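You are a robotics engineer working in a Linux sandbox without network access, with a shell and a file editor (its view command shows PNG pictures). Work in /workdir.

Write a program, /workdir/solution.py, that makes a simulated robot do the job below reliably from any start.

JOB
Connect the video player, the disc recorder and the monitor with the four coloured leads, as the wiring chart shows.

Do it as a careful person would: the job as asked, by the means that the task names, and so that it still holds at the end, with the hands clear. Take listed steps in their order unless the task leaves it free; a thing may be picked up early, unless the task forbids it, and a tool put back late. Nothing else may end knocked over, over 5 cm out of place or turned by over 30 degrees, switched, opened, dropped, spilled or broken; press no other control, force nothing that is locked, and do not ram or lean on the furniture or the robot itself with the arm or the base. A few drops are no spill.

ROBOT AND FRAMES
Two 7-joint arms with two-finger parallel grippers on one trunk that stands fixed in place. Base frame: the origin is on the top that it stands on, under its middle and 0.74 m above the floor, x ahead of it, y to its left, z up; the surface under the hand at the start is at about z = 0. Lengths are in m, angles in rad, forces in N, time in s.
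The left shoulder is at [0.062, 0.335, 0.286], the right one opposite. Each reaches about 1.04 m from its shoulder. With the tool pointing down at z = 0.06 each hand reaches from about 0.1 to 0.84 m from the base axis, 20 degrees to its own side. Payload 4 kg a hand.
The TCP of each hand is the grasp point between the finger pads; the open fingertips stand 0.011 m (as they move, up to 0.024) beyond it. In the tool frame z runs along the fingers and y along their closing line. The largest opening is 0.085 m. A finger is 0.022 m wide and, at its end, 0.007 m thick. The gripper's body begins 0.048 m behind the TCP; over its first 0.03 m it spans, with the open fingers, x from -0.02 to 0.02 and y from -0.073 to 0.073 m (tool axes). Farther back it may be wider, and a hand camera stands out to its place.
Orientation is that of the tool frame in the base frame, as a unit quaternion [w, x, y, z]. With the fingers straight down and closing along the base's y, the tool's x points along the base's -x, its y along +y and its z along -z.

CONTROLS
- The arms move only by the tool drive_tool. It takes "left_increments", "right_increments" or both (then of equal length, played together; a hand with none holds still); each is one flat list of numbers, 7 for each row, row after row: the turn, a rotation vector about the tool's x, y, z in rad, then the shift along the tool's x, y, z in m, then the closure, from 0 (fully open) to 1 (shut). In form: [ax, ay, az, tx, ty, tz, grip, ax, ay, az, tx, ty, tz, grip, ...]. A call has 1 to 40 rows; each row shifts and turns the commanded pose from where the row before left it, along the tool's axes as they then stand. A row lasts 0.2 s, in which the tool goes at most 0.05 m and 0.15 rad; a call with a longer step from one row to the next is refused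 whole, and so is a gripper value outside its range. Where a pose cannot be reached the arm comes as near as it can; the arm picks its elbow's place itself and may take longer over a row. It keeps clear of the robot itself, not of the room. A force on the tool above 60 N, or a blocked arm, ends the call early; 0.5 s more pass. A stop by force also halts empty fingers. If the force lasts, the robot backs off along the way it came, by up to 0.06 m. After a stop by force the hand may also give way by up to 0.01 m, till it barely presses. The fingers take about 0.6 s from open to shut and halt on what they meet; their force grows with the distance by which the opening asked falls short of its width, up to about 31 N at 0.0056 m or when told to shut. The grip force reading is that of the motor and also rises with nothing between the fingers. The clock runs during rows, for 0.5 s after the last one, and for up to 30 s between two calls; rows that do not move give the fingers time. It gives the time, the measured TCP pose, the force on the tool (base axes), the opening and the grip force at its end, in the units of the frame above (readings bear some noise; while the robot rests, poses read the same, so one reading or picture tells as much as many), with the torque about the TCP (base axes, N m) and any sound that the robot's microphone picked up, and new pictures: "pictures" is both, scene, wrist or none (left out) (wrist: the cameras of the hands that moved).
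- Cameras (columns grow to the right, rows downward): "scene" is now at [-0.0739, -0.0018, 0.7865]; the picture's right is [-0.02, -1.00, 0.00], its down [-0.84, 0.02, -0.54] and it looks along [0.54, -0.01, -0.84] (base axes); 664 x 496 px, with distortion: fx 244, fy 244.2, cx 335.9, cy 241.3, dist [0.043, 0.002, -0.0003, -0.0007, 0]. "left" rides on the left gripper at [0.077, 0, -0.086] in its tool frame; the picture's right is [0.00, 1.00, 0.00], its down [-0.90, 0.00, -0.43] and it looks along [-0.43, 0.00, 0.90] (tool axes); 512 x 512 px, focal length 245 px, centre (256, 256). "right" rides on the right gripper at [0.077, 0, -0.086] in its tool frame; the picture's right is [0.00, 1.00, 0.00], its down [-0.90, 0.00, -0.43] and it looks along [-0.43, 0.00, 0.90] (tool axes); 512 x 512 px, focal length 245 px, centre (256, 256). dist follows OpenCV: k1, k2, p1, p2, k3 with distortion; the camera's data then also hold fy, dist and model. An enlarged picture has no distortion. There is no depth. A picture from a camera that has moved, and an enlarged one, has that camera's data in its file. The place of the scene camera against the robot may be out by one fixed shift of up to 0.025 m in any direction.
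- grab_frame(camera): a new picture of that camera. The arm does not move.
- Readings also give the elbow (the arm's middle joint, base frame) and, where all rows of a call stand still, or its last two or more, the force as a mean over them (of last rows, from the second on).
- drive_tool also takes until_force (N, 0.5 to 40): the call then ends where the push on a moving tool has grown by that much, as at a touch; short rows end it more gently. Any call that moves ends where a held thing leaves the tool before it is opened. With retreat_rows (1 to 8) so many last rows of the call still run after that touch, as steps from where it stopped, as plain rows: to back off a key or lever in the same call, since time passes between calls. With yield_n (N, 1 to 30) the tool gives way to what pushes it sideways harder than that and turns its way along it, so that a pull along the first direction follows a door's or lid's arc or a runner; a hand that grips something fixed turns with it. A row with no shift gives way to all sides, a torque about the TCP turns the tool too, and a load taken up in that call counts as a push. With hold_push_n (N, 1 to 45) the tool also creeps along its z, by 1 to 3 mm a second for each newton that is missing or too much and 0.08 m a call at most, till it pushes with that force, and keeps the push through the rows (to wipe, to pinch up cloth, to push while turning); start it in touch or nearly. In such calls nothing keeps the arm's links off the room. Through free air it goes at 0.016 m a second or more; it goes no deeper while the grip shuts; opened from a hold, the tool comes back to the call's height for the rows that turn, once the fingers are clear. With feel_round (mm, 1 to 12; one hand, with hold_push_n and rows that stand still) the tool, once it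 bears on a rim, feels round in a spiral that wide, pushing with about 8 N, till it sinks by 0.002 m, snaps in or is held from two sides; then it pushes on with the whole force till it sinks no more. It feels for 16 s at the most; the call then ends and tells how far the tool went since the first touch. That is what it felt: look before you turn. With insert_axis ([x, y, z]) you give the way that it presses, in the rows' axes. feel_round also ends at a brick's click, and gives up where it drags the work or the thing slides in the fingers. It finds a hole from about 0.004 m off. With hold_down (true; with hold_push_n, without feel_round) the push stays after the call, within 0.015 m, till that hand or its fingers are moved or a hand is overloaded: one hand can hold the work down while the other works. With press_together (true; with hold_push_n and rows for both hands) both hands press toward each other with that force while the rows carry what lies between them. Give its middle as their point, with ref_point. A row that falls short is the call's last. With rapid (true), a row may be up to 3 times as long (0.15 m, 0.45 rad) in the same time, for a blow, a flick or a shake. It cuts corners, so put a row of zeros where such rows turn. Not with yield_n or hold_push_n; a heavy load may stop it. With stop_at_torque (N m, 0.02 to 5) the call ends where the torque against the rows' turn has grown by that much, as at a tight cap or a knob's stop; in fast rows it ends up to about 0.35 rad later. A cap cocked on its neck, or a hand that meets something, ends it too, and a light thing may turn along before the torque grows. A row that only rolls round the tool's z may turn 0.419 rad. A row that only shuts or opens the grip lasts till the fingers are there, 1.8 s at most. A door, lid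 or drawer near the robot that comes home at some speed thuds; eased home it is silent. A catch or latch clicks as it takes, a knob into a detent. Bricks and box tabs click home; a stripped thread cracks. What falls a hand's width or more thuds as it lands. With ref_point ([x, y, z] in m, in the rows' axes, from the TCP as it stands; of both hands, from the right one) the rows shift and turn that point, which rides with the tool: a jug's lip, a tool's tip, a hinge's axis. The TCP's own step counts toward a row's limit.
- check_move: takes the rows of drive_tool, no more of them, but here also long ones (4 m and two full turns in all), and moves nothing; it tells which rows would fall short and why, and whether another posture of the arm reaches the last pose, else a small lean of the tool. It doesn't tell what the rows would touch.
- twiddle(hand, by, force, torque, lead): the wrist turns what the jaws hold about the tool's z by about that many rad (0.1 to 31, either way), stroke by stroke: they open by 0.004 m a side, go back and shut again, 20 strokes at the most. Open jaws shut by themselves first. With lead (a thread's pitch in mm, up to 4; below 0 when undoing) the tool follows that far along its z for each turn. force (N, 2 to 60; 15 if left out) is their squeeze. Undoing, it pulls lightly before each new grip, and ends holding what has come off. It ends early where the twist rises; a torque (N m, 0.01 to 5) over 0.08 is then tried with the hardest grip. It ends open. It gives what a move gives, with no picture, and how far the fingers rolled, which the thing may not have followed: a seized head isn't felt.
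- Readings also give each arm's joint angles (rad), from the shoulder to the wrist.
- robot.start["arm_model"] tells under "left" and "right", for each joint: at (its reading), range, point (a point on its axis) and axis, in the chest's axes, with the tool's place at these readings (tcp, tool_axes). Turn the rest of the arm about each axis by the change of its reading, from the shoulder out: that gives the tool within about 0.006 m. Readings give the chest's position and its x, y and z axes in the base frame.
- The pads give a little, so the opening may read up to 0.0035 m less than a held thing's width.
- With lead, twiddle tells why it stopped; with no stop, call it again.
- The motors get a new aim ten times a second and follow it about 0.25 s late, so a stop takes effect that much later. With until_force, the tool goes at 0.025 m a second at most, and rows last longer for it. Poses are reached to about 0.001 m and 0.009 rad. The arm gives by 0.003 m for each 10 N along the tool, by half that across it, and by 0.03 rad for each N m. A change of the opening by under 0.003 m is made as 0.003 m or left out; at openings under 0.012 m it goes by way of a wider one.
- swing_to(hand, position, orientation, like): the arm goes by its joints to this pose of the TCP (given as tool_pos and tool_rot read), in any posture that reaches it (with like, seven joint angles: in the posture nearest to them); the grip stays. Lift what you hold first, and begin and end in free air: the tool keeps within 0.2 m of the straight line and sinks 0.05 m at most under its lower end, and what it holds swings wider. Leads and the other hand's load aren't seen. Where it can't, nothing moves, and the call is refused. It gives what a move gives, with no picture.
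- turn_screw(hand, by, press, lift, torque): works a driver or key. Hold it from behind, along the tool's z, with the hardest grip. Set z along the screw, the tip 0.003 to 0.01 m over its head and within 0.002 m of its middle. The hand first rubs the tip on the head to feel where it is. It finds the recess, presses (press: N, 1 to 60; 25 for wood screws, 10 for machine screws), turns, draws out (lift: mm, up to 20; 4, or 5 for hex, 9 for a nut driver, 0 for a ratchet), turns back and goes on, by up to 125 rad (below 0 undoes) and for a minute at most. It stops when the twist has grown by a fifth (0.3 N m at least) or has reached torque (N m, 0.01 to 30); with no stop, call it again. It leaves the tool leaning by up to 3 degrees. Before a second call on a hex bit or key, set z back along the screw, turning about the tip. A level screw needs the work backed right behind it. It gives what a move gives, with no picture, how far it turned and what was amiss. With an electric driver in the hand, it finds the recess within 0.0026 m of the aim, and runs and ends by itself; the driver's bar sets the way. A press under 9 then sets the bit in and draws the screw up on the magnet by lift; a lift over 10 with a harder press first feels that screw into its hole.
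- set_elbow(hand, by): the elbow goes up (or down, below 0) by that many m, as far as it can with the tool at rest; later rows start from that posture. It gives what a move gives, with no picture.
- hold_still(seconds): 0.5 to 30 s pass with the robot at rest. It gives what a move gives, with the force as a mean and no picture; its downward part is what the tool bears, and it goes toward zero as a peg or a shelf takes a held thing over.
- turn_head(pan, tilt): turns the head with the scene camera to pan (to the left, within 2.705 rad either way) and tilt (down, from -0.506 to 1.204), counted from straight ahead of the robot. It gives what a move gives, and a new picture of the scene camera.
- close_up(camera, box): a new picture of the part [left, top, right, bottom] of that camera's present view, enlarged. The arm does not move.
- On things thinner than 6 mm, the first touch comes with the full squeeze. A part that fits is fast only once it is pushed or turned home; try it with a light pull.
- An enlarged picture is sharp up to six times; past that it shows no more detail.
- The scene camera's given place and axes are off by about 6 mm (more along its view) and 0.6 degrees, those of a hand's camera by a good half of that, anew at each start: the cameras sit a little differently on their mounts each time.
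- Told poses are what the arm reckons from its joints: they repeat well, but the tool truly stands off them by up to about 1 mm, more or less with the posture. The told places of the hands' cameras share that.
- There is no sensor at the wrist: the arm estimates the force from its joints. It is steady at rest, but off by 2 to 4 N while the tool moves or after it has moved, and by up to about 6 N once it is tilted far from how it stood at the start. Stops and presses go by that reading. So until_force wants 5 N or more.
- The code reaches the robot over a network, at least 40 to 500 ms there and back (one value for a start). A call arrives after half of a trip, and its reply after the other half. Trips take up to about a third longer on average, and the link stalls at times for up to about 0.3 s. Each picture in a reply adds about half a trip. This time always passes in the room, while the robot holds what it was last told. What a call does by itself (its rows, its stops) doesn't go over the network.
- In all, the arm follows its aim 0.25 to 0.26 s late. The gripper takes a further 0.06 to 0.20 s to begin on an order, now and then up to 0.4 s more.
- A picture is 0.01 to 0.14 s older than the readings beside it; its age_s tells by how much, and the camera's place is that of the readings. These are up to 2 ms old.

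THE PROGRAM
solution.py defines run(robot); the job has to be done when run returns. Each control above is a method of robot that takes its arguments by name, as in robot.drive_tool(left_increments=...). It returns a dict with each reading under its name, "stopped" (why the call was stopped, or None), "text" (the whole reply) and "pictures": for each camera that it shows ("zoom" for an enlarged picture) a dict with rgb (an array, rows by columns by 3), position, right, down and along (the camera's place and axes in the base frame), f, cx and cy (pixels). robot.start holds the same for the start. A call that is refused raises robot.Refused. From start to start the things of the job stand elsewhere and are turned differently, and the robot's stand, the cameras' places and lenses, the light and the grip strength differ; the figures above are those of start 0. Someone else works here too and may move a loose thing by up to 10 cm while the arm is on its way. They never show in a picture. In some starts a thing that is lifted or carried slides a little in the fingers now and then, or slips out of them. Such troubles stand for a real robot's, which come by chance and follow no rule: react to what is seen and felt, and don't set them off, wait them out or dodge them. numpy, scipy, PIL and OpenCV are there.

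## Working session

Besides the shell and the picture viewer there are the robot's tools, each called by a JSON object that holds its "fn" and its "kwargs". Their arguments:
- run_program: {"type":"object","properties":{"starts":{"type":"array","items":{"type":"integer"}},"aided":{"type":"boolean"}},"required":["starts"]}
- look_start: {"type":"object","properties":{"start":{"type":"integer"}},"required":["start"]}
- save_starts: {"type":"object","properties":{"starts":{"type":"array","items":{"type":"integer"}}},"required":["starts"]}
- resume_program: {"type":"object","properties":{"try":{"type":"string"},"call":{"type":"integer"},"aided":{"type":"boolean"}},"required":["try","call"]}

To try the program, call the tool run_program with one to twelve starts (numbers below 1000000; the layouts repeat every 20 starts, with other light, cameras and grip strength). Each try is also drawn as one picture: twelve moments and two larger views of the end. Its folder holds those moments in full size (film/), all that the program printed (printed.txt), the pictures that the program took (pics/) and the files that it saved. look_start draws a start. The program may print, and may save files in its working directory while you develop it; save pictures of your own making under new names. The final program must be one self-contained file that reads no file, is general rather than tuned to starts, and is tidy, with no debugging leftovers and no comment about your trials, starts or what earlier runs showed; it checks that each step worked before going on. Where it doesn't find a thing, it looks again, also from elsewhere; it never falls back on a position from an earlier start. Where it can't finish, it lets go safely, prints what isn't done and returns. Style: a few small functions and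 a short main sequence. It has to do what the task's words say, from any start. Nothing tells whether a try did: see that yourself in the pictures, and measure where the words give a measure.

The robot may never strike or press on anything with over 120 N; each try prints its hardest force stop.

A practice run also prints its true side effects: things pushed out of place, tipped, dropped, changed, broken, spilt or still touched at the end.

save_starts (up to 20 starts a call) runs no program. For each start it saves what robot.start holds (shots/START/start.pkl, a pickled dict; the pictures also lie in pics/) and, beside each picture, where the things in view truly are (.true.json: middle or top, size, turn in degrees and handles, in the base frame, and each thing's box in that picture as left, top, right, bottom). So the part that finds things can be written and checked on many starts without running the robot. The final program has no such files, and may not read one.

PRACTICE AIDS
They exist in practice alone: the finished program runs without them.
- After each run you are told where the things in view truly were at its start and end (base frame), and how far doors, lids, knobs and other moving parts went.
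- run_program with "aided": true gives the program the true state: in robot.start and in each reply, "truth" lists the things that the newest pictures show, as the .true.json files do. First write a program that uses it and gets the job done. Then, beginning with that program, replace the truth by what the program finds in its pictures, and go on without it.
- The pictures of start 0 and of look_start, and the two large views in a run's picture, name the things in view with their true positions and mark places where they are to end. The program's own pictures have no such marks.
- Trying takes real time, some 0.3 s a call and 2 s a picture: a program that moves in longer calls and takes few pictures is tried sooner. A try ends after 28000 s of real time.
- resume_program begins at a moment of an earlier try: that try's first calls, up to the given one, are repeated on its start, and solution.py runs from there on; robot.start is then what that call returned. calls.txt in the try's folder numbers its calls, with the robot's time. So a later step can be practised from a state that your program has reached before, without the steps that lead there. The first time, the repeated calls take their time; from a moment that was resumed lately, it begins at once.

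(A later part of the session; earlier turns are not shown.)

{"fn": "run_program", "kwargs": {"starts": [199,193,175], "aided": true}}

```text
start 199: the program ran to its end; ended at 212 s after 108 calls; force stops 0; side effects: none; picture: runs/035_start199/film.png
truly, at the start (base frame, m): yellow lead middle [0.403, 0.127, 0.003]; yellow plug middle [0.412, 0.35, 0.006], turned -2.0 degrees; yellow plug middle [0.39, -0.095, 0.006], turned 177.0 degrees; white lead middle [0.357, 0.215, 0.003]; white plug middle [0.364, 0.437, 0.006], turned -2.0 degrees; white plug middle [0.345, -0.008, 0.006], turned 177.0 degrees; red lead middle [0.247, -0.005, 0.003]; red plug middle [0.233, 0.217, 0.006], turned 4.0 degrees; red plug middle [0.257, -0.228, 0.006], turned -178.0 degrees; blue lead middle [0.325, -0.029, 0.003]; blue plug middle [0.308, 0.193, 0.006], turned 5.0 degrees; blue plug middle [0.339, -0.252, 0.006], turned -177.0 degrees; video player middle [0.582, 0.322, 0.05], turned -88.0 degrees; disc recorder middle [0.585, -0.025, 0.055], turned -90.0 degrees; video monitor middle [0.539, -0.305, 0.117], turned -101.0 degrees
truly, at the end (base frame, m): yellow lead middle [0.403, 0.127, 0.003]; yellow plug middle [0.412, 0.35, 0.006], turned -2.0 degrees; yellow plug middle [0.39, -0.095, 0.006], turned 177.0 degrees; white lead middle [0.357, 0.215, 0.003]; white plug middle [0.364, 0.437, 0.006], turned -2.0 degrees; white plug middle [0.345, -0.008, 0.006], turned 177.0 degrees; red lead middle [0.247, -0.005, 0.003]; red plug middle [0.233, 0.217, 0.006], turned 4.0 degrees; red plug middle [0.257, -0.228, 0.006], turned -178.0 degrees; blue lead middle [0.325, -0.029, 0.003]; blue plug middle [0.308, 0.193, 0.006], turned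 5.0 degrees; blue plug middle [0.339, -0.252, 0.006], turned -177.0 degrees; video monitor middle [0.539, -0.305, 0.117], turned -101.0 degrees; video player middle [0.582, 0.322, 0.05], turned -88.0 degrees
m 0.0>0.0 p 0.0>0.0 r 0.0>0.0
m 0.4>0.4 p 0.4>0.4 r 0.0>0.0
m 0.0>0.0 p 0.0>0.0 r 0.1>0.1
m 61.5>0.3 p 65.5>50.1 r 0.0>0.0

start 193: the program ran to its end; ended at 203 s after 98 calls; force stops 0; side effects: none; picture: runs/035_start193/film.png
truly, at the start (base frame, m): yellow lead middle [0.302, 0.054, 0.003]; yellow plug middle [0.292, 0.277, 0.006], turned 3.0 degrees; yellow plug middle [0.307, -0.169, 0.006], turned -179.0 degrees; white lead middle [0.253, 0.059, 0.003]; white plug middle [0.237, 0.281, 0.006], turned 4.0 degrees; white plug middle [0.266, -0.164, 0.006], turned -177.0 degrees; red lead middle [0.155, -0.004, 0.003]; red plug middle [0.118, 0.216, 0.006], turned 11.0 degrees; red plug middle [0.189, -0.224, 0.006], turned -172.0 degrees; blue lead middle [0.14, -0.211, 0.003]; blue plug middle [0.158, 0.011, 0.006], turned -174.0 degrees; blue plug middle [0.119, -0.433, 0.006], turned 172.0 degrees; video monitor middle [0.426, -0.453, 0.117], turned -96.0 degrees; disc recorder middle [0.468, -0.18, 0.055], turned -90.0 degrees; video player middle [0.459, 0.177, 0.05], turned -82.0 degrees; leaflet middle [0.734, -0.1, 0.133], turned 90.0 degrees
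truly, at the end (base frame, m): yellow lead middle [0.302, 0.054, 0.003]; yellow plug middle [0.292, 0.277, 0.006], turned 3.0 degrees; yellow plug middle [0.307, -0.169, 0.006], turned -179.0 degrees; white lead middle [0.253, 0.059, 0.003]; white plug middle [0.237, 0.281, 0.006], turned 4.0 degrees; white plug middle [0.266, -0.164, 0.006], turned -177.0 degrees; red lead middle [0.155, -0.004, 0.003]; red plug middle [0.118, 0.216, 0.006], turned 11.0 degrees; red plug middle [0.189, -0.224, 0.006], turned -172.0 degrees; blue lead middle [0.14, -0.211, 0.003]; blue plug middle [0.158, 0.011, 0.006], turned -174.0 degrees; blue plug middle [0.119, -0.433, 0.006], turned 172.0 degrees; video monitor middle [0.426, -0.453, 0.117], turned -96.0 degrees; disc recorder middle [0.468, -0.18, 0.055], turned -90.0 degrees; video player middle [0.459, 0.177, 0.05], turned -82.0 degrees
r 0.0>0.0 m 0.0>0.0 p 0.0>0.0
r 0.0>0.0 m 1.0>1.0 p 0.6>0.6
r 0.4>0.4 m 0.0>0.0 p 0.0>0.0
r 0.0>0.0 m 1.0>1.0 p 36.0>0.9

start 175: the program ran to its end; ended at 264 s after 113 calls; force stops 0; side effects: none; picture: runs/035_start175/film.png
truly, at the start (base frame, m): yellow lead middle [0.354, -0.072, 0.003]; yellow plug middle [0.386, 0.149, 0.006], turned -10.0 degrees; yellow plug middle [0.307, -0.29, 0.006], turned 163.0 degrees; white lead middle [0.331, 0.014, 0.003]; white plug middle [0.348, 0.236, 0.006], turned -3.0 degrees; white plug middle [0.294, -0.206, 0.006], turned 167.0 degrees; red lead middle [0.242, -0.096, 0.003]; red plug middle [0.281, 0.123, 0.006], turned -13.0 degrees; red plug middle [0.181, -0.308, 0.006], turned 156.0 degrees; blue lead middle [0.205, -0.173, 0.003]; blue plug middle [0.213, 0.047, 0.006], turned -15.0 degrees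; blue plug middle [0.203, -0.392, 0.006], turned 168.0 degrees; video monitor middle [0.585, -0.445, 0.117], turned -90.0 degrees; disc recorder middle [0.56, -0.18, 0.055], turned -93.0 degrees; video player middle [0.563, 0.172, 0.05], turned -91.0 degrees
truly, at the end (base frame, m): yellow lead middle [0.354, -0.072, 0.003]; yellow plug middle [0.386, 0.149, 0.006], turned -10.0 degrees; yellow plug middle [0.307, -0.29, 0.006], turned 163.0 degrees; white lead middle [0.331, 0.014, 0.003]; white plug middle [0.348, 0.236, 0.006], turned -3.0 degrees; white plug middle [0.294, -0.206, 0.006], turned 167.0 degrees; red lead middle [0.242, -0.096, 0.003]; red plug middle [0.281, 0.123, 0.006], turned -13.0 degrees; red plug middle [0.181, -0.308, 0.006], turned 156.0 degrees; blue lead middle [0.205, -0.173, 0.003]; blue plug middle [0.213, 0.047, 0.006], turned -15.0 degrees; blue plug middle [0.203, -0.392, 0.006], turned 168.0 degrees; video player middle [0.563, 0.172, 0.05], turned -91.0 degrees; disc recorder middle [0.56, -0.18, 0.055], turned -93.0 degrees; video monitor middle [0.585, -0.445, 0.117], turned -90.0 degrees
m 0.0>0.0 p 0.0>0.0 r 0.0>0.0
m 9.0>1.1 p 0.7>0.7 r 0.0>0.0
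m 0.0>0.0 p 0.0>0.0 r 0.3>0.3
m 61.9>1.2 p 50.5>50.5 r 0.0>0.0
```

```bash
cd /workdir && ls src tmp | head -80 && wc -l src/*.py && cat build.sh
```

```text
src:
a_head.py
b_vision.py
c_leads.py
d_arm.py
e_plan.py
f_bench.py
g_choose.py
h_work.py

tmp:
Q.pkl
a.png
a.txt
a027.txt
a028.txt
a029.txt
a29.txt
an.py
an2.py
b1.py
base.py
calls.py
e1.py
e10.py
e11.py
e12.py
e13.py
e14.py
e15.py
e16.py
e17.py
e18.py
e19.py
e2.py
e20.py
e21.py
e22.py
e3.py
e4.py
e5.py
e6.py
e7.py
e8.py
e9.py
ev.py
farv.py
g.py
geo.py
harness.py
holes.pkl
holes.py
hov.py
kin.py
lint.py
m0.png
m1.png
m2.png
m3.png
mkset.py
mont.py
mp.py
o.png
o1.png
o2.png
o_028.png
o_029.png
o_030.png
p13.py
p14.py
p15.py
p16.py
p20.py
pics.py
pres.pkl
pushes.py
rec.py
res_far.pkl
res_hov.pkl
rp.py
  140 src/a_head.py
  162 src/b_vision.py
  168 src/c_leads.py
  117 src/d_arm.py
   93 src/e_plan.py
  191 src/f_bench.py
  226 src/g_choose.py
  297 src/h_work.py
 1394 total
#!/bin/bash
# build.sh [final]: the logging build, or the clean one (every line with a note is left out)
cd /workdir
if [ "$1" = final ]; then
  python - <<'P'
import glob,re
parts=[''.join(l for l in open(f) if 'note(' not in l).strip('\n') for f in sorted(glob.glob('src/[a-z]_*.py'))]
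open('solution.py','w').write('\n\n\n'.join(parts)+'\n')
P
else cat src/[a-z]_*.py tmp/rec.py > solution.py; fi
python -m pyflakes solution.py 2>/dev/null; python -c "import solution"
```

```bash
cd /workdir && cat src/a_head.py src/b_vision.py
```

```text
"""Connect the video player, the disc recorder and the monitor with the four coloured leads.

The hand cameras find the sockets and the plugs. For each plug, one hand picks it up and pushes it
home until it clicks, while the other hand holds the device down.
"""
from collections import Counter, namedtuple
from itertools import islice, product

import cv2
import numpy as np
from scipy.ndimage import map_coordinates
from scipy.optimize import least_squares, minimize
from scipy.spatial.distance import cdist
from scipy.spatial.transform import Rotation

# The wiring chart: each lead joins the two sockets of its own colour.
CHART = {"yellow": ("player", "recorder"), "white": ("player", "recorder"),
         "red": ("player", "recorder"), "blue": ("recorder", "monitor")}
# Each device's depth, width and height, and how far its sockets lie left of the middle of its front.
DEVICES = {"player": ((0.22, 0.36, 0.099), {"yellow": -0.04, "white": -0.09, "red": -0.14}),
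           "recorder": ((0.22, 0.27, 0.109), {"yellow": 0.105, "white": 0.055, "red": 0.005, "blue": -0.06}),
           "monitor": ((0.22, 0.21, 0.234), {"blue": 0.07, "grey": 0.02})}
SOCKET_Z, SOCKET_RADIUS = 0.042, 0.011
# A plug, measured along its axis from the middle of its body: end of the boot, body, tip of the pin.
BOOT_END, HALF_BODY, PIN_TIP, PLUG_RADIUS = -0.025, 0.015, 0.027, 0.006
LEAD_LENGTH = 0.40
# The sockets, in the order that is preferred when several plugs are equally easy to take.
ORDER = [("red", "player"), ("white", "player"), ("yellow", "player"), ("yellow", "recorder"),
         ("white", "recorder"), ("red", "recorder"), ("blue", "monitor"), ("blue", "recorder")]
MOST_TRIES = 15

SIDES = {"left": 1, "right": -1}
UP, STILL = np.array([0.0, 0.0, 1.0]), np.zeros((10, 6))
FINGERTIP, OPENING, HOVER, STANDOFF, RAKE = 0.0238, 0.022, 0.08, 0.008, 0.02
# A hand's camera and its line of sight, in the tool frame.
CAMERA, CAMERA_AIM = np.array([0.077, 0.0, -0.086]), np.array([-0.43, 0.0, 0.90])
# Places of the left hand's camera (x, y, z) with the hand's heading, tilt and roll; mirrored for the right.
LOOKOUTS = [(0.17, 0.26, 0.42, 0.2, 0.1, -0.1), (0.14, 0.17, 0.34, 0.5, 0.35, -0.1), (0.27, 0.24, 0.42, 1.3, 0.0, 0.0)]
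OUT_OF_THE_WAY = (0.20, 0.52, 0.52, 0.9, 0.0, 0.0)
# Balls round the nearly shut hand, its wrist and its camera: x, y, z and radius in the tool frame.
HAND = np.array([(0, side * y, z, radius) for side in (-1, 1)
                 for y, z, radius in ((0.010, 0.012, 0.012), (0.020, -0.022, 0.016), (0.043, -0.058, 0.020))]
                + [(0, 0, z, 0.045) for z in np.linspace(-0.11, -0.31, 5)]
                + [(x, side * y, z, radius) for side in (-1, 1)
                   for x, y, z, radius in ((0.06, 0.025, -0.155, 0.03), (-0.045, 0.01, -0.107, 0.024))]
                + [(0.082, 0, -0.1, 0.025)])
# Balls round the robot's mast and the feet of its arms, in the base frame.
TRUNK = np.array([(0, 0, z, 0.08 if z < 0.15 else 0.04) for z in np.arange(0, 0.8, 0.05)]
                 + [(0.06, side * 0.33, z, 0.052) for side in (-1, 1) for z in np.linspace(0, 0.28, 7)])


class Setback(Exception):
    """A step did not work; the hands are cleared and the table is looked over again."""


# ---------------------------------------------------------------- geometry

class Pose(namedtuple("Pose", "p R")):
    """A place and its axes (columns). A plug's pose has the middle of its body and x along its pin."""

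    def __matmul__(self, other):
        return Pose(self.p + self.R @ other.p, self.R @ other.R)

    def __add__(self, shift):
        return Pose(self.p + shift, self.R)

    @property
    def inverse(self):
        return Pose(-self.p @ self.R, self.R.T)

    @property
    def heading(self):
        return np.arctan2(self.R[1, 0], self.R[0, 0])


def tool_axes(heading, tilt, roll=0.0):
    """Fingers down with the camera behind them; `tilt` leans the wrist back and `roll` to the right."""
    return Rotation.from_euler("ZXY", [heading, roll, -tilt]).as_matrix() @ np.diag([-1.0, 1.0, -1.0])


def fingertips_at(point, axes):
    return Pose(point - FINGERTIP * axes[:, 2], axes)


def level(heading):
    """The level unit vector of a heading."""
    return np.stack([np.cos(heading), np.sin(heading), np.zeros_like(heading)], -1)


def turn(vector):
    return Rotation.from_rotvec(vector).as_matrix()


def unit(vector):
    return vector / np.linalg.norm(vector)


def ramp(value, low, high):
    return np.clip((value - low) / (high - low), 0, 1)


def grid(first, second):
    return np.stack(np.meshgrid(first, second, indexing="ij"), -1)


class Device:
    """A device on the table; `place` is the middle of its front (x, y) and the heading into its sockets."""

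    def __init__(self, name, place):
        self.name, self.place = name, np.array(place, float)
        self.size, self.sockets = np.array(DEVICES[name][0]), DEVICES[name][1]
        self.filled = set()

    @property
    def axes(self):
        return turn(self.place[2] * UP)

    def point(self, local):
        return np.asarray(local) @ self.axes.T + [*self.place[:2], 0]

    def socket(self, colour):
        return self.point([0, self.sockets[colour], SOCKET_Z])

    def seat(self, colour, roll=0.0):
        """The pose of a plug that is home in a socket."""
        return Pose(self.socket(colour), self.axes) @ Pose(np.array([-HALF_BODY, 0, 0]), turn([roll, 0, 0]))

    def boxes(self):
        """Middles and half sizes, in the device's axes, of its case, what stands behind it, and its plugs."""
        case = (self.size / 2 * [1, 0, 1], self.size / 2)
        behind = ([self.size[0] + 0.25, 0, 0.3], [0.25, self.size[1] / 2 + 0.1, 0.3])
        plugs = [([-0.022, self.sockets[colour], SOCKET_Z], [0.022, 0.007, 0.007]) for colour in self.filled]
        return np.array([case, behind] + plugs)

    def distance(self, points):
        local = (points - [*self.place[:2], 0]) @ self.axes
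        outside = [np.abs(local - middle) - half for middle, half in self.boxes()]
        return np.min([np.linalg.norm(np.maximum(d, 0), axis=-1) + np.minimum(d.max(-1), 0) for d in outside], 0)


# ---------------------------------------------------------------- pictures

class View:
    """A hand camera's picture; `mount` is the camera's shift and turn from its told place, `white` its top level."""

    def __init__(self, picture, hand, mount, white):
        self.hand, self.mount = hand, mount
        self.told = Pose(np.array(picture["position"]), np.array([picture[k] for k in ("right", "down", "along")]).T)
        self.f, self.centre = picture["f"], np.array([picture["cx"], picture["cy"]]) - 0.5
        rgb = picture["rgb"].astype(np.float32) * float(255 / white)
        coarse = cv2.resize(rgb, (64, 64), interpolation=cv2.INTER_AREA).reshape(-1, 3) + 10
        cast = np.median(coarse / coarse.mean(1, keepdims=True), 0)
        self.rgb = np.minimum(rgb * cast.max() / cast, 255)

    @property
    def camera(self):
        return Pose(self.told.p + self.told.R @ self.mount[:3], self.told.R @ turn(self.mount[3:]))

    def project(self, points):
        place, axes = self.camera
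        local = (points - place) @ axes
        return local[..., :2] / np.maximum(local[..., 2:], 1e-3) * self.f + self.centre

    def on_level(self, pixel, z):
        """Where the ray through a pixel meets a level plane."""
        place, axes = self.camera
        ray = axes @ [*(pixel - self.centre), self.f]
        return place + ray * (z - place[2]) / min(ray[2], -1e-6)

    def resample(self, image, points):
        pixels = self.project(points).astype(np.float32)
        return cv2.remap(image, pixels[..., 0], pixels[..., 1], cv2.INTER_LINEAR)

    def shows(self, points):
        pixels = self.project(points)
        return np.all((pixels > 2) & (pixels < np.array(self.rgb.shape[1::-1]) - 3), -1)


def tint(rgb, colour):
    """How strongly each pixel has a lead's colour; for white, its brightness."""
    r, g, b = np.moveaxis(rgb, -1, 0)
    if colour in ("white", "grey"):
        return rgb.min(-1) / 255
    excess = {"yellow": np.minimum(r, g) - b, "red": r - g - np.abs(g - b), "blue": b - r}[colour]
    return excess / (rgb.max(-1) + 20)


def coloured_discs(view, colour):
    """Places, at socket height, of the separate patches of a colour that are about as big as a socket."""
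    count, labels = cv2.connectedComponents((tint(view.rgb, colour) > 0.2).astype(np.uint8))
    places = []
    for label in range(1, count):
        pixels = np.argwhere(labels == label)[:, ::-1]
        place = view.on_level(pixels.mean(0), SOCKET_Z)
        length = np.ptp(pixels, axis=0).max() / view.f * ((place - view.camera.p) @ view.camera.R[:, 2])
        if len(pixels) >= 8 and 0.011 < length < 0.034 and 0.2 < place[0] < 0.65:
            places.append(place)
    return places


def spot_socket(view, device, colour, reach, rim=True):
    """The pixel of a socket's hole within `reach` of where it is expected, and how clearly it shows.

    Without `rim` only the middle of the coloured disc is used, as seen between the closed fingers.
    """
    step, margin = 0.00025, 0.014
    steps = np.arange(-int((reach + margin) / step), int((reach + margin) / step) + 1) * step
    face = device.socket(colour) + grid(steps, steps) @ device.axes.T[1:]
    patch = view.resample(view.rgb, face)
    edge = int(margin / step)
    radius = np.linalg.norm(grid(*[np.arange(-edge, edge + 1) * step] * 2), axis=-1)

    def ring(image, inner, outer):
        kernel = ((radius >= inner) & (radius <= outer)).astype(np.float32)
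        return cv2.filter2D(image, -1, kernel / kernel.sum())[edge:-edge, edge:-edge]

    band = (0.0034, SOCKET_RADIUS - 0.001 if rim else 0.005)
    disc = ring(patch, *band)
    spread = np.sqrt(np.maximum(ring(patch ** 2, *band) - disc ** 2, 0).sum(-1))
    score = (disc - ring(patch, 0, 0.0018)).max(-1) - 2 * spread
    if rim:
        score += np.linalg.norm(disc - ring(patch, SOCKET_RADIUS + 0.0005, SOCKET_RADIUS + 0.0025), axis=-1)
    if colour not in ("white", "grey"):
        score -= 200 * (tint(disc, colour) < 0.15)
    best = np.unravel_index(np.argmax(cv2.GaussianBlur(score, (0, 0), 1)), score.shape)
    inside = all(0 < index < len(score) - 1 for index in best)
    place = face[best[0] + edge, best[1] + edge]
    return view.project(place), score[best] / (disc[best].max() + 20) * inside * view.shows(place)


def plug_shows(view, device, colour):
    """How clearly a plug stands out of its socket in a picture, from 0 to about 0.5; None if that is out of sight."""
    seat = device.seat(colour)
    along = np.linspace(-0.028, -0.010, 6) if colour == "white" else np.linspace(-0.024, 0.002, 8)
    points = seat.p + grid(along, np.linspace(-0.016, 0.016, 17)) @ seat.R.T[:2]
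    if not view.shows(points).all() or view.project(points)[..., 1].max() > 270:
        return None
    shade = tint(view.resample(view.rgb, points), colour)
    middle = shade[:, 5:-5].max(1)
    if colour == "white":
        return np.median(1 - np.maximum(shade[:, :4].min(1), shade[:, -4:].min(1)) / (middle + 0.01))
    return np.sort(middle)[1]


def guess_devices(view):
    """Rough places of the devices whose socket colours show in a picture."""
    discs = {colour: coloured_discs(view, colour) for colour in ("yellow", "red", "blue")}
    guesses = []
    for yellow, red in product(discs["yellow"], discs["red"]):
        if abs(np.linalg.norm(yellow - red) - 0.10) < 0.012 and yellow[1] - red[1] > 0.06:
            heading = np.arctan2(red[0] - yellow[0], yellow[1] - red[1])
            guesses += [(name, "red", red, heading) for name in ("player", "recorder")]
    guesses += [("monitor", "blue", blue, h) for blue in discs["blue"] for h in np.arange(-0.8, 0.5, 0.03)]
    best = {}
    for name, colour, socket, heading in guesses:
        device = Device(name, [*(socket - DEVICES[name][1][colour] * level(heading + np.pi / 2))[:2], heading])
        score = likeness(view, device)
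        if score > best.get(name, (0.0,))[0]:
            best[name] = (score, device)
    return best


def likeness(view, device):
    """How well a picture agrees with a device at this place; below zero where it does not."""
    def seen(across, heights):
        points = device.point(np.insert(grid(across, heights), 0, 0, -1))
        return view.resample(view.rgb, points)[view.shows(points)]

    offsets = list(device.sockets.values())
    panel = seen(np.linspace(min(offsets) - 0.02, max(offsets) + 0.02, 20), [0.016, 0.024])
    around = {c: seen(y + np.array([-0.006, 0.006]), [SOCKET_Z]) for c, y in device.sockets.items()}
    if len(panel) < 30 or not all(len(pixels) for pixels in around.values()):
        return -1.0
    bright, table = np.median(panel.mean(-1)), np.median(view.rgb[:200])
    if device.name == "monitor":
        grey, screen = around["grey"].mean(), seen(np.linspace(-0.075, 0.075, 16), [0.10, 0.14, 0.18])
        if len(screen) < 10 or np.median(tint(panel, "yellow")) < 0.04 or np.median(screen) > 0.6 * bright:
            return -1.0
        between = seen(device.sockets["grey"] + np.array([-0.016, 0.016]), [SOCKET_Z]).mean()
        return (between - grey - panel.mean(-1).std()) / bright
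    if device.name == "recorder":
        return min(bright / table - 0.8, tint(around["blue"], "blue").mean() - 0.1)
    return min(0.9 - bright / table, tint(around["white"], "white").mean() - bright / 255 - 0.1)


def fit_devices(devices, sightings, mounts=()):
    """Move the devices, and the camera mounts if given, to agree with (view, device, colour, pixel) sightings."""
    parts = [device.place for device in devices] + list(mounts)
    start = np.concatenate(parts)
    leeway = np.concatenate([[0.05, 0.05, 0.05]] * len(devices) + [[0.005] * 3 + [0.008] * 3] * len(mounts))

    def misfit(x):
        for part, values in zip(parts, np.split(start + x * leeway, np.cumsum([len(p) for p in parts]))):
            part[:] = values
        errors = [(view.project(device.socket(colour)) - pixel) / (0.0016 * view.f)
                  for view, device, colour, pixel in sightings]
        return np.concatenate(errors + [x])

    errors = misfit(least_squares(misfit, np.zeros(len(start)), loss="soft_l1").x)
    return np.median(np.abs(errors[:2 * len(sightings)]))
```

```bash
cd /workdir && cat src/f_bench.py && cat tmp/x_shift.py
```

```text
# ---------------------------------------------------------------- the bench and looking it over

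class Bench:
    """The two arms and what is known of the table."""

    def __init__(self, robot):
        readings = dict(robot.start)
        self.heard = set()
        self.arms = [Arm(robot, name, readings, self.heard) for name in SIDES]
        self.devices, self.failures, self.tries = {}, [], Counter()

    def other(self, arm):
        return self.arms[self.arms[0] is arm]

    def other_balls(self, arm):
        other = self.other(arm)
        return other.balls(other.joints)[0]

    def way(self, arm, posture, anchor=None):
        return route(arm, arm.joints, posture, self.devices, self.other_balls(arm), anchor)

    def go(self, arm, postures, anchor=None):
        """Swing an arm to the first of some postures; the other arm makes way if it hinders any of them."""
        other, way = self.other(arm), self.way(arm, postures[0], anchor)
        if not other.busy and (not way or gaps(arm.balls(postures), self.other_balls(arm)).min() < 0.06):
            self.reach(other, station(other, OUT_OF_THE_WAY))
            way = self.way(arm, postures[0], anchor)
        if not way:
            raise Setback(f"the {arm.name} arm has no clear way")
        for leg in way:
            arm.swing(leg)

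    def reach(self, arm, pose):
        """Swing an arm to a tool pose; tells whether that was possible as things stand."""
        if np.linalg.norm(arm.pose.p - pose.p) < 0.01 and np.allclose(arm.pose.R, pose.R, atol=0.05):
            return True
        cost, postures = postures_for(arm, [pose], self.devices, self.other_balls(arm))
        easiest = postures[np.argsort(cost + travel([arm.joints], postures[:, 0])[0])[:3], 0]
        way = next(filter(None, (self.way(arm, posture) for posture in easiest)), [])
        try:
            for leg in way:
                arm.swing(leg)
        except Setback:
            return False
        return bool(way)

    def look_from(self, lookout):
        """Take both hands to a look-out and return their pictures."""
        lowest_first = sorted(self.arms, key=lambda arm: arm.pose.p[2])
        there = {arm: self.reach(arm, station(arm, lookout)) for arm in lowest_first}
        return [arm.look() for arm in self.arms if there[arm] or self.reach(arm, station(arm, lookout))]

    def with_hidden(self, view):
        """A picture that has just been taken, together with its pixels that do not show the table."""
        arm = self.arms[list(SIDES).index(view.hand)]
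        balls = np.vstack([TRUNK, self.other_balls(arm), arm.balls(arm.joints)[0, len(HAND):]])
        return view, hidden_pixels(view, self.devices, balls)

    def open_sockets(self):
        return [(colour, self.devices[name]) for colour, name in ORDER if colour not in self.devices[name].filled]

    def mishaps(self, place):
        """How often something has gone wrong at a place."""
        return sum(np.linalg.norm(place[:2] - failure[:2]) < 0.02 for failure in self.failures)


def station(arm, lookout):
    """The tool pose of a look-out."""
    x, y, z, heading, tilt, roll = lookout
    axes = tool_axes(arm.side * heading, tilt, arm.side * roll)
    return Pose([x, arm.side * y, z] - axes @ CAMERA, axes)


def faces(view, device, colour, furthest=0.6):
    """Whether a socket is near enough to a camera, turned towards it, and in its picture clear of the fingers."""
    socket = device.socket(colour)
    ray, (column, row) = socket - view.camera.p, view.project(socket) - view.centre
    return (view.shows(socket) and row < (10 if abs(column) < 50 else 25)
            and np.linalg.norm(ray) < min(furthest, ray @ device.axes[:, 0] / 0.3))


def sightings_of(devices, views, reach, furthest=0.6):
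    """The open sockets that show clearly in the pictures, within `reach` of where they are expected."""
    found = []
    for view, device in product(views, devices):
        for colour in sorted(set(device.sockets) - device.filled):
            if faces(view, device, colour, furthest):
                pixel, quality = spot_socket(view, device, colour, reach)
                if quality > 0.25:
                    found.append((view, device, colour, pixel))
    return found


def close_views(bench, arm, device, colour):
    """Pictures of a socket and its neighbours from nearby, from three sides."""
    views = []
    for heading, roll in ((0.6, 0.0), (0.0, 0.35), (-0.45, 0.0)):
        for tilt in (0.42, 0.25, 0.1):
            axes = tool_axes(device.place[2] + arm.side * heading, tilt, arm.side * roll)
            pose = Pose(device.socket(colour) - axes @ (CAMERA + 0.26 * CAMERA_AIM), axes)
            if hand_room(pose, bench.devices) > 0.03 and bench.reach(arm, pose):
                views.append(arm.look())
                break
    bench.reach(arm, station(arm, LOOKOUTS[0]))
    return views


def best_guesses(views):
    """For each device that shows, the rough place at which most of its sockets are seen in all the pictures."""
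    guesses = [guess for view in views for guess in guess_devices(view).values()]
    guesses.sort(key=lambda guess: guess[0] * (1 + len(sightings_of([guess[1]], views, 0.01))))
    return {device.name: device for _, device in guesses}


def measure(devices, views, mounts=()):
    """Fit devices, and the cameras' mounts if given, to close pictures; returns the fewest sockets seen on one."""
    for reach in (0.02, 0.007, 0.004):
        sightings = sightings_of(devices, views, reach, 0.42)
        if not sightings:
            return 0
        misfit = fit_devices(devices, sightings, mounts)
    note("survey" if mounts else "measured", len(views), len(sightings), misfit, {d.name: d.place.copy() for d in devices}, list(mounts))
    seen = Counter(device for device, _ in {sighting[1:3] for sighting in sightings})
    return min(seen[device] for device in devices) if misfit < 1.0 else 0


def find_devices(bench):
    """Find the three devices from afar, then measure them from nearby; tells whether that worked."""
    far, near, sockets = [], [], 0
    for lookout in LOOKOUTS:
        far += bench.look_from(lookout)
        bench.devices = best_guesses(far + near)
        if len(bench.devices) == len(DEVICES):
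            for arm, name, colour in zip(bench.arms, ("player", "recorder"), ("red", "blue")):
                near += close_views(bench, arm, bench.devices[name], colour)
            bench.devices = best_guesses(far + near)
            sockets = measure(list(bench.devices.values()), near, [arm.mount for arm in bench.arms])
            if sockets >= 2:
                break
    return sockets > 0


def seems_shifted(device, views):
    """Whether far pictures show a device out of its place; if it is out by much, its place is set by them."""
    before = Device(device.name, device.place)
    sightings = sightings_of([device], views, 0.02)
    if not sightings and any(faces(view, device, colour) for view, colour in product(views, device.sockets)):
        device.place[:] = best_guesses(views).get(device.name, device).place
        sightings = sightings_of([device], views, 0.02)
    if sightings:
        fit_devices([device], sightings)
    shift = max(np.linalg.norm(device.socket(colour) - before.socket(colour)) for colour in device.sockets)
    note("follow", device.name, len(sightings), shift)
    if not sightings or shift < 0.012:
        device.place[:] = before.place
    return bool(sightings) and shift > 0.005


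def measure_again(bench, device, colour):
    """Measure a device once more from nearby, round one of its open sockets."""
    before, arm = device.place.copy(), bench.arms[int(device.socket(colour)[1] < 0)]
    if not measure([device], close_views(bench, arm, device, colour)):
        device.place[:] = before


def check_plugs(bench, views):
    """Count a socket as open again if its plug is gone: it was heard to pop out, or the hole shows."""
    for device in bench.devices.values():
        for colour in sorted(device.filled):
            shown = [share for share in (plug_shows(view, device, colour) for view in views) if share is not None]
            holes = [spot_socket(view, device, colour, 0.005)[1] for view in views if faces(view, device, colour)]
            note("check", colour, device.name, shown, holes) if shown and np.mean(shown) < 0.3 else 0
            if shown and np.mean(shown) < 0.2 and ("pop" in bench.heard or max(holes, default=0) > 0.3):
                device.filled.remove(colour)


def look_over(bench, lookouts):
    """Check the devices and their plugs, and draw a plan of the table with the leads on it."""
    views, shifted = [], set()
    unfinished = {device: colour for colour, device in bench.open_sockets()}
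    for lookout in lookouts:
        new = bench.look_from(lookout)
        shifted.update(device for device in unfinished if seems_shifted(device, new))
        check_plugs(bench, new)
        views += [bench.with_hidden(view) for view in new]
    for device in shifted:
        measure_again(bench, device, unfinished[device])
    left, right = bench.devices["player"].place[1] + 0.3, bench.devices["monitor"].place[1] - 0.22
    return LeadMap(views, (0.3, (left + right) / 2), (0.3, (left - right) / 2), 0.0015)




# ---- experiment: spoil the estimates, see whether they are mended ----
def _run(robot):
    bench = Bench(robot)
    for arm in bench.arms: arm.grip(OPENING)
    assert find_devices(bench)
    good = {n: Device(n, d.place) for n, d in bench.devices.items()}
    for spoil in (dict(), dict(player=[0.006, -0.006, 0.03], monitor=[0.0, 0.009, 0.0]), dict(recorder=[0.015, 0.0, -0.05]), dict(monitor=[0.05, -0.04, 0.15], player=[0.03, 0.06, -0.1])):
        for n, d in bench.devices.items(): d.place[:] = good[n].place + spoil.get(n, 0)
        look_over(bench, LOOKOUTS[:1])
        e1 = {n: round(1000 * max(np.linalg.norm(d.socket(c) - good[n].socket(c)) for c in d.sockets), 1) for n, d in bench.devices.items()}
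        look_over(bench, LOOKOUTS[1:])
        e2 = {n: round(1000 * max(np.linalg.norm(d.socket(c) - good[n].socket(c)) for c in d.sockets), 1) for n, d in bench.devices.items()}
        print(' '.join(f'{n[0]} {e1[n]}>{e2[n]}' for n in e1))
```

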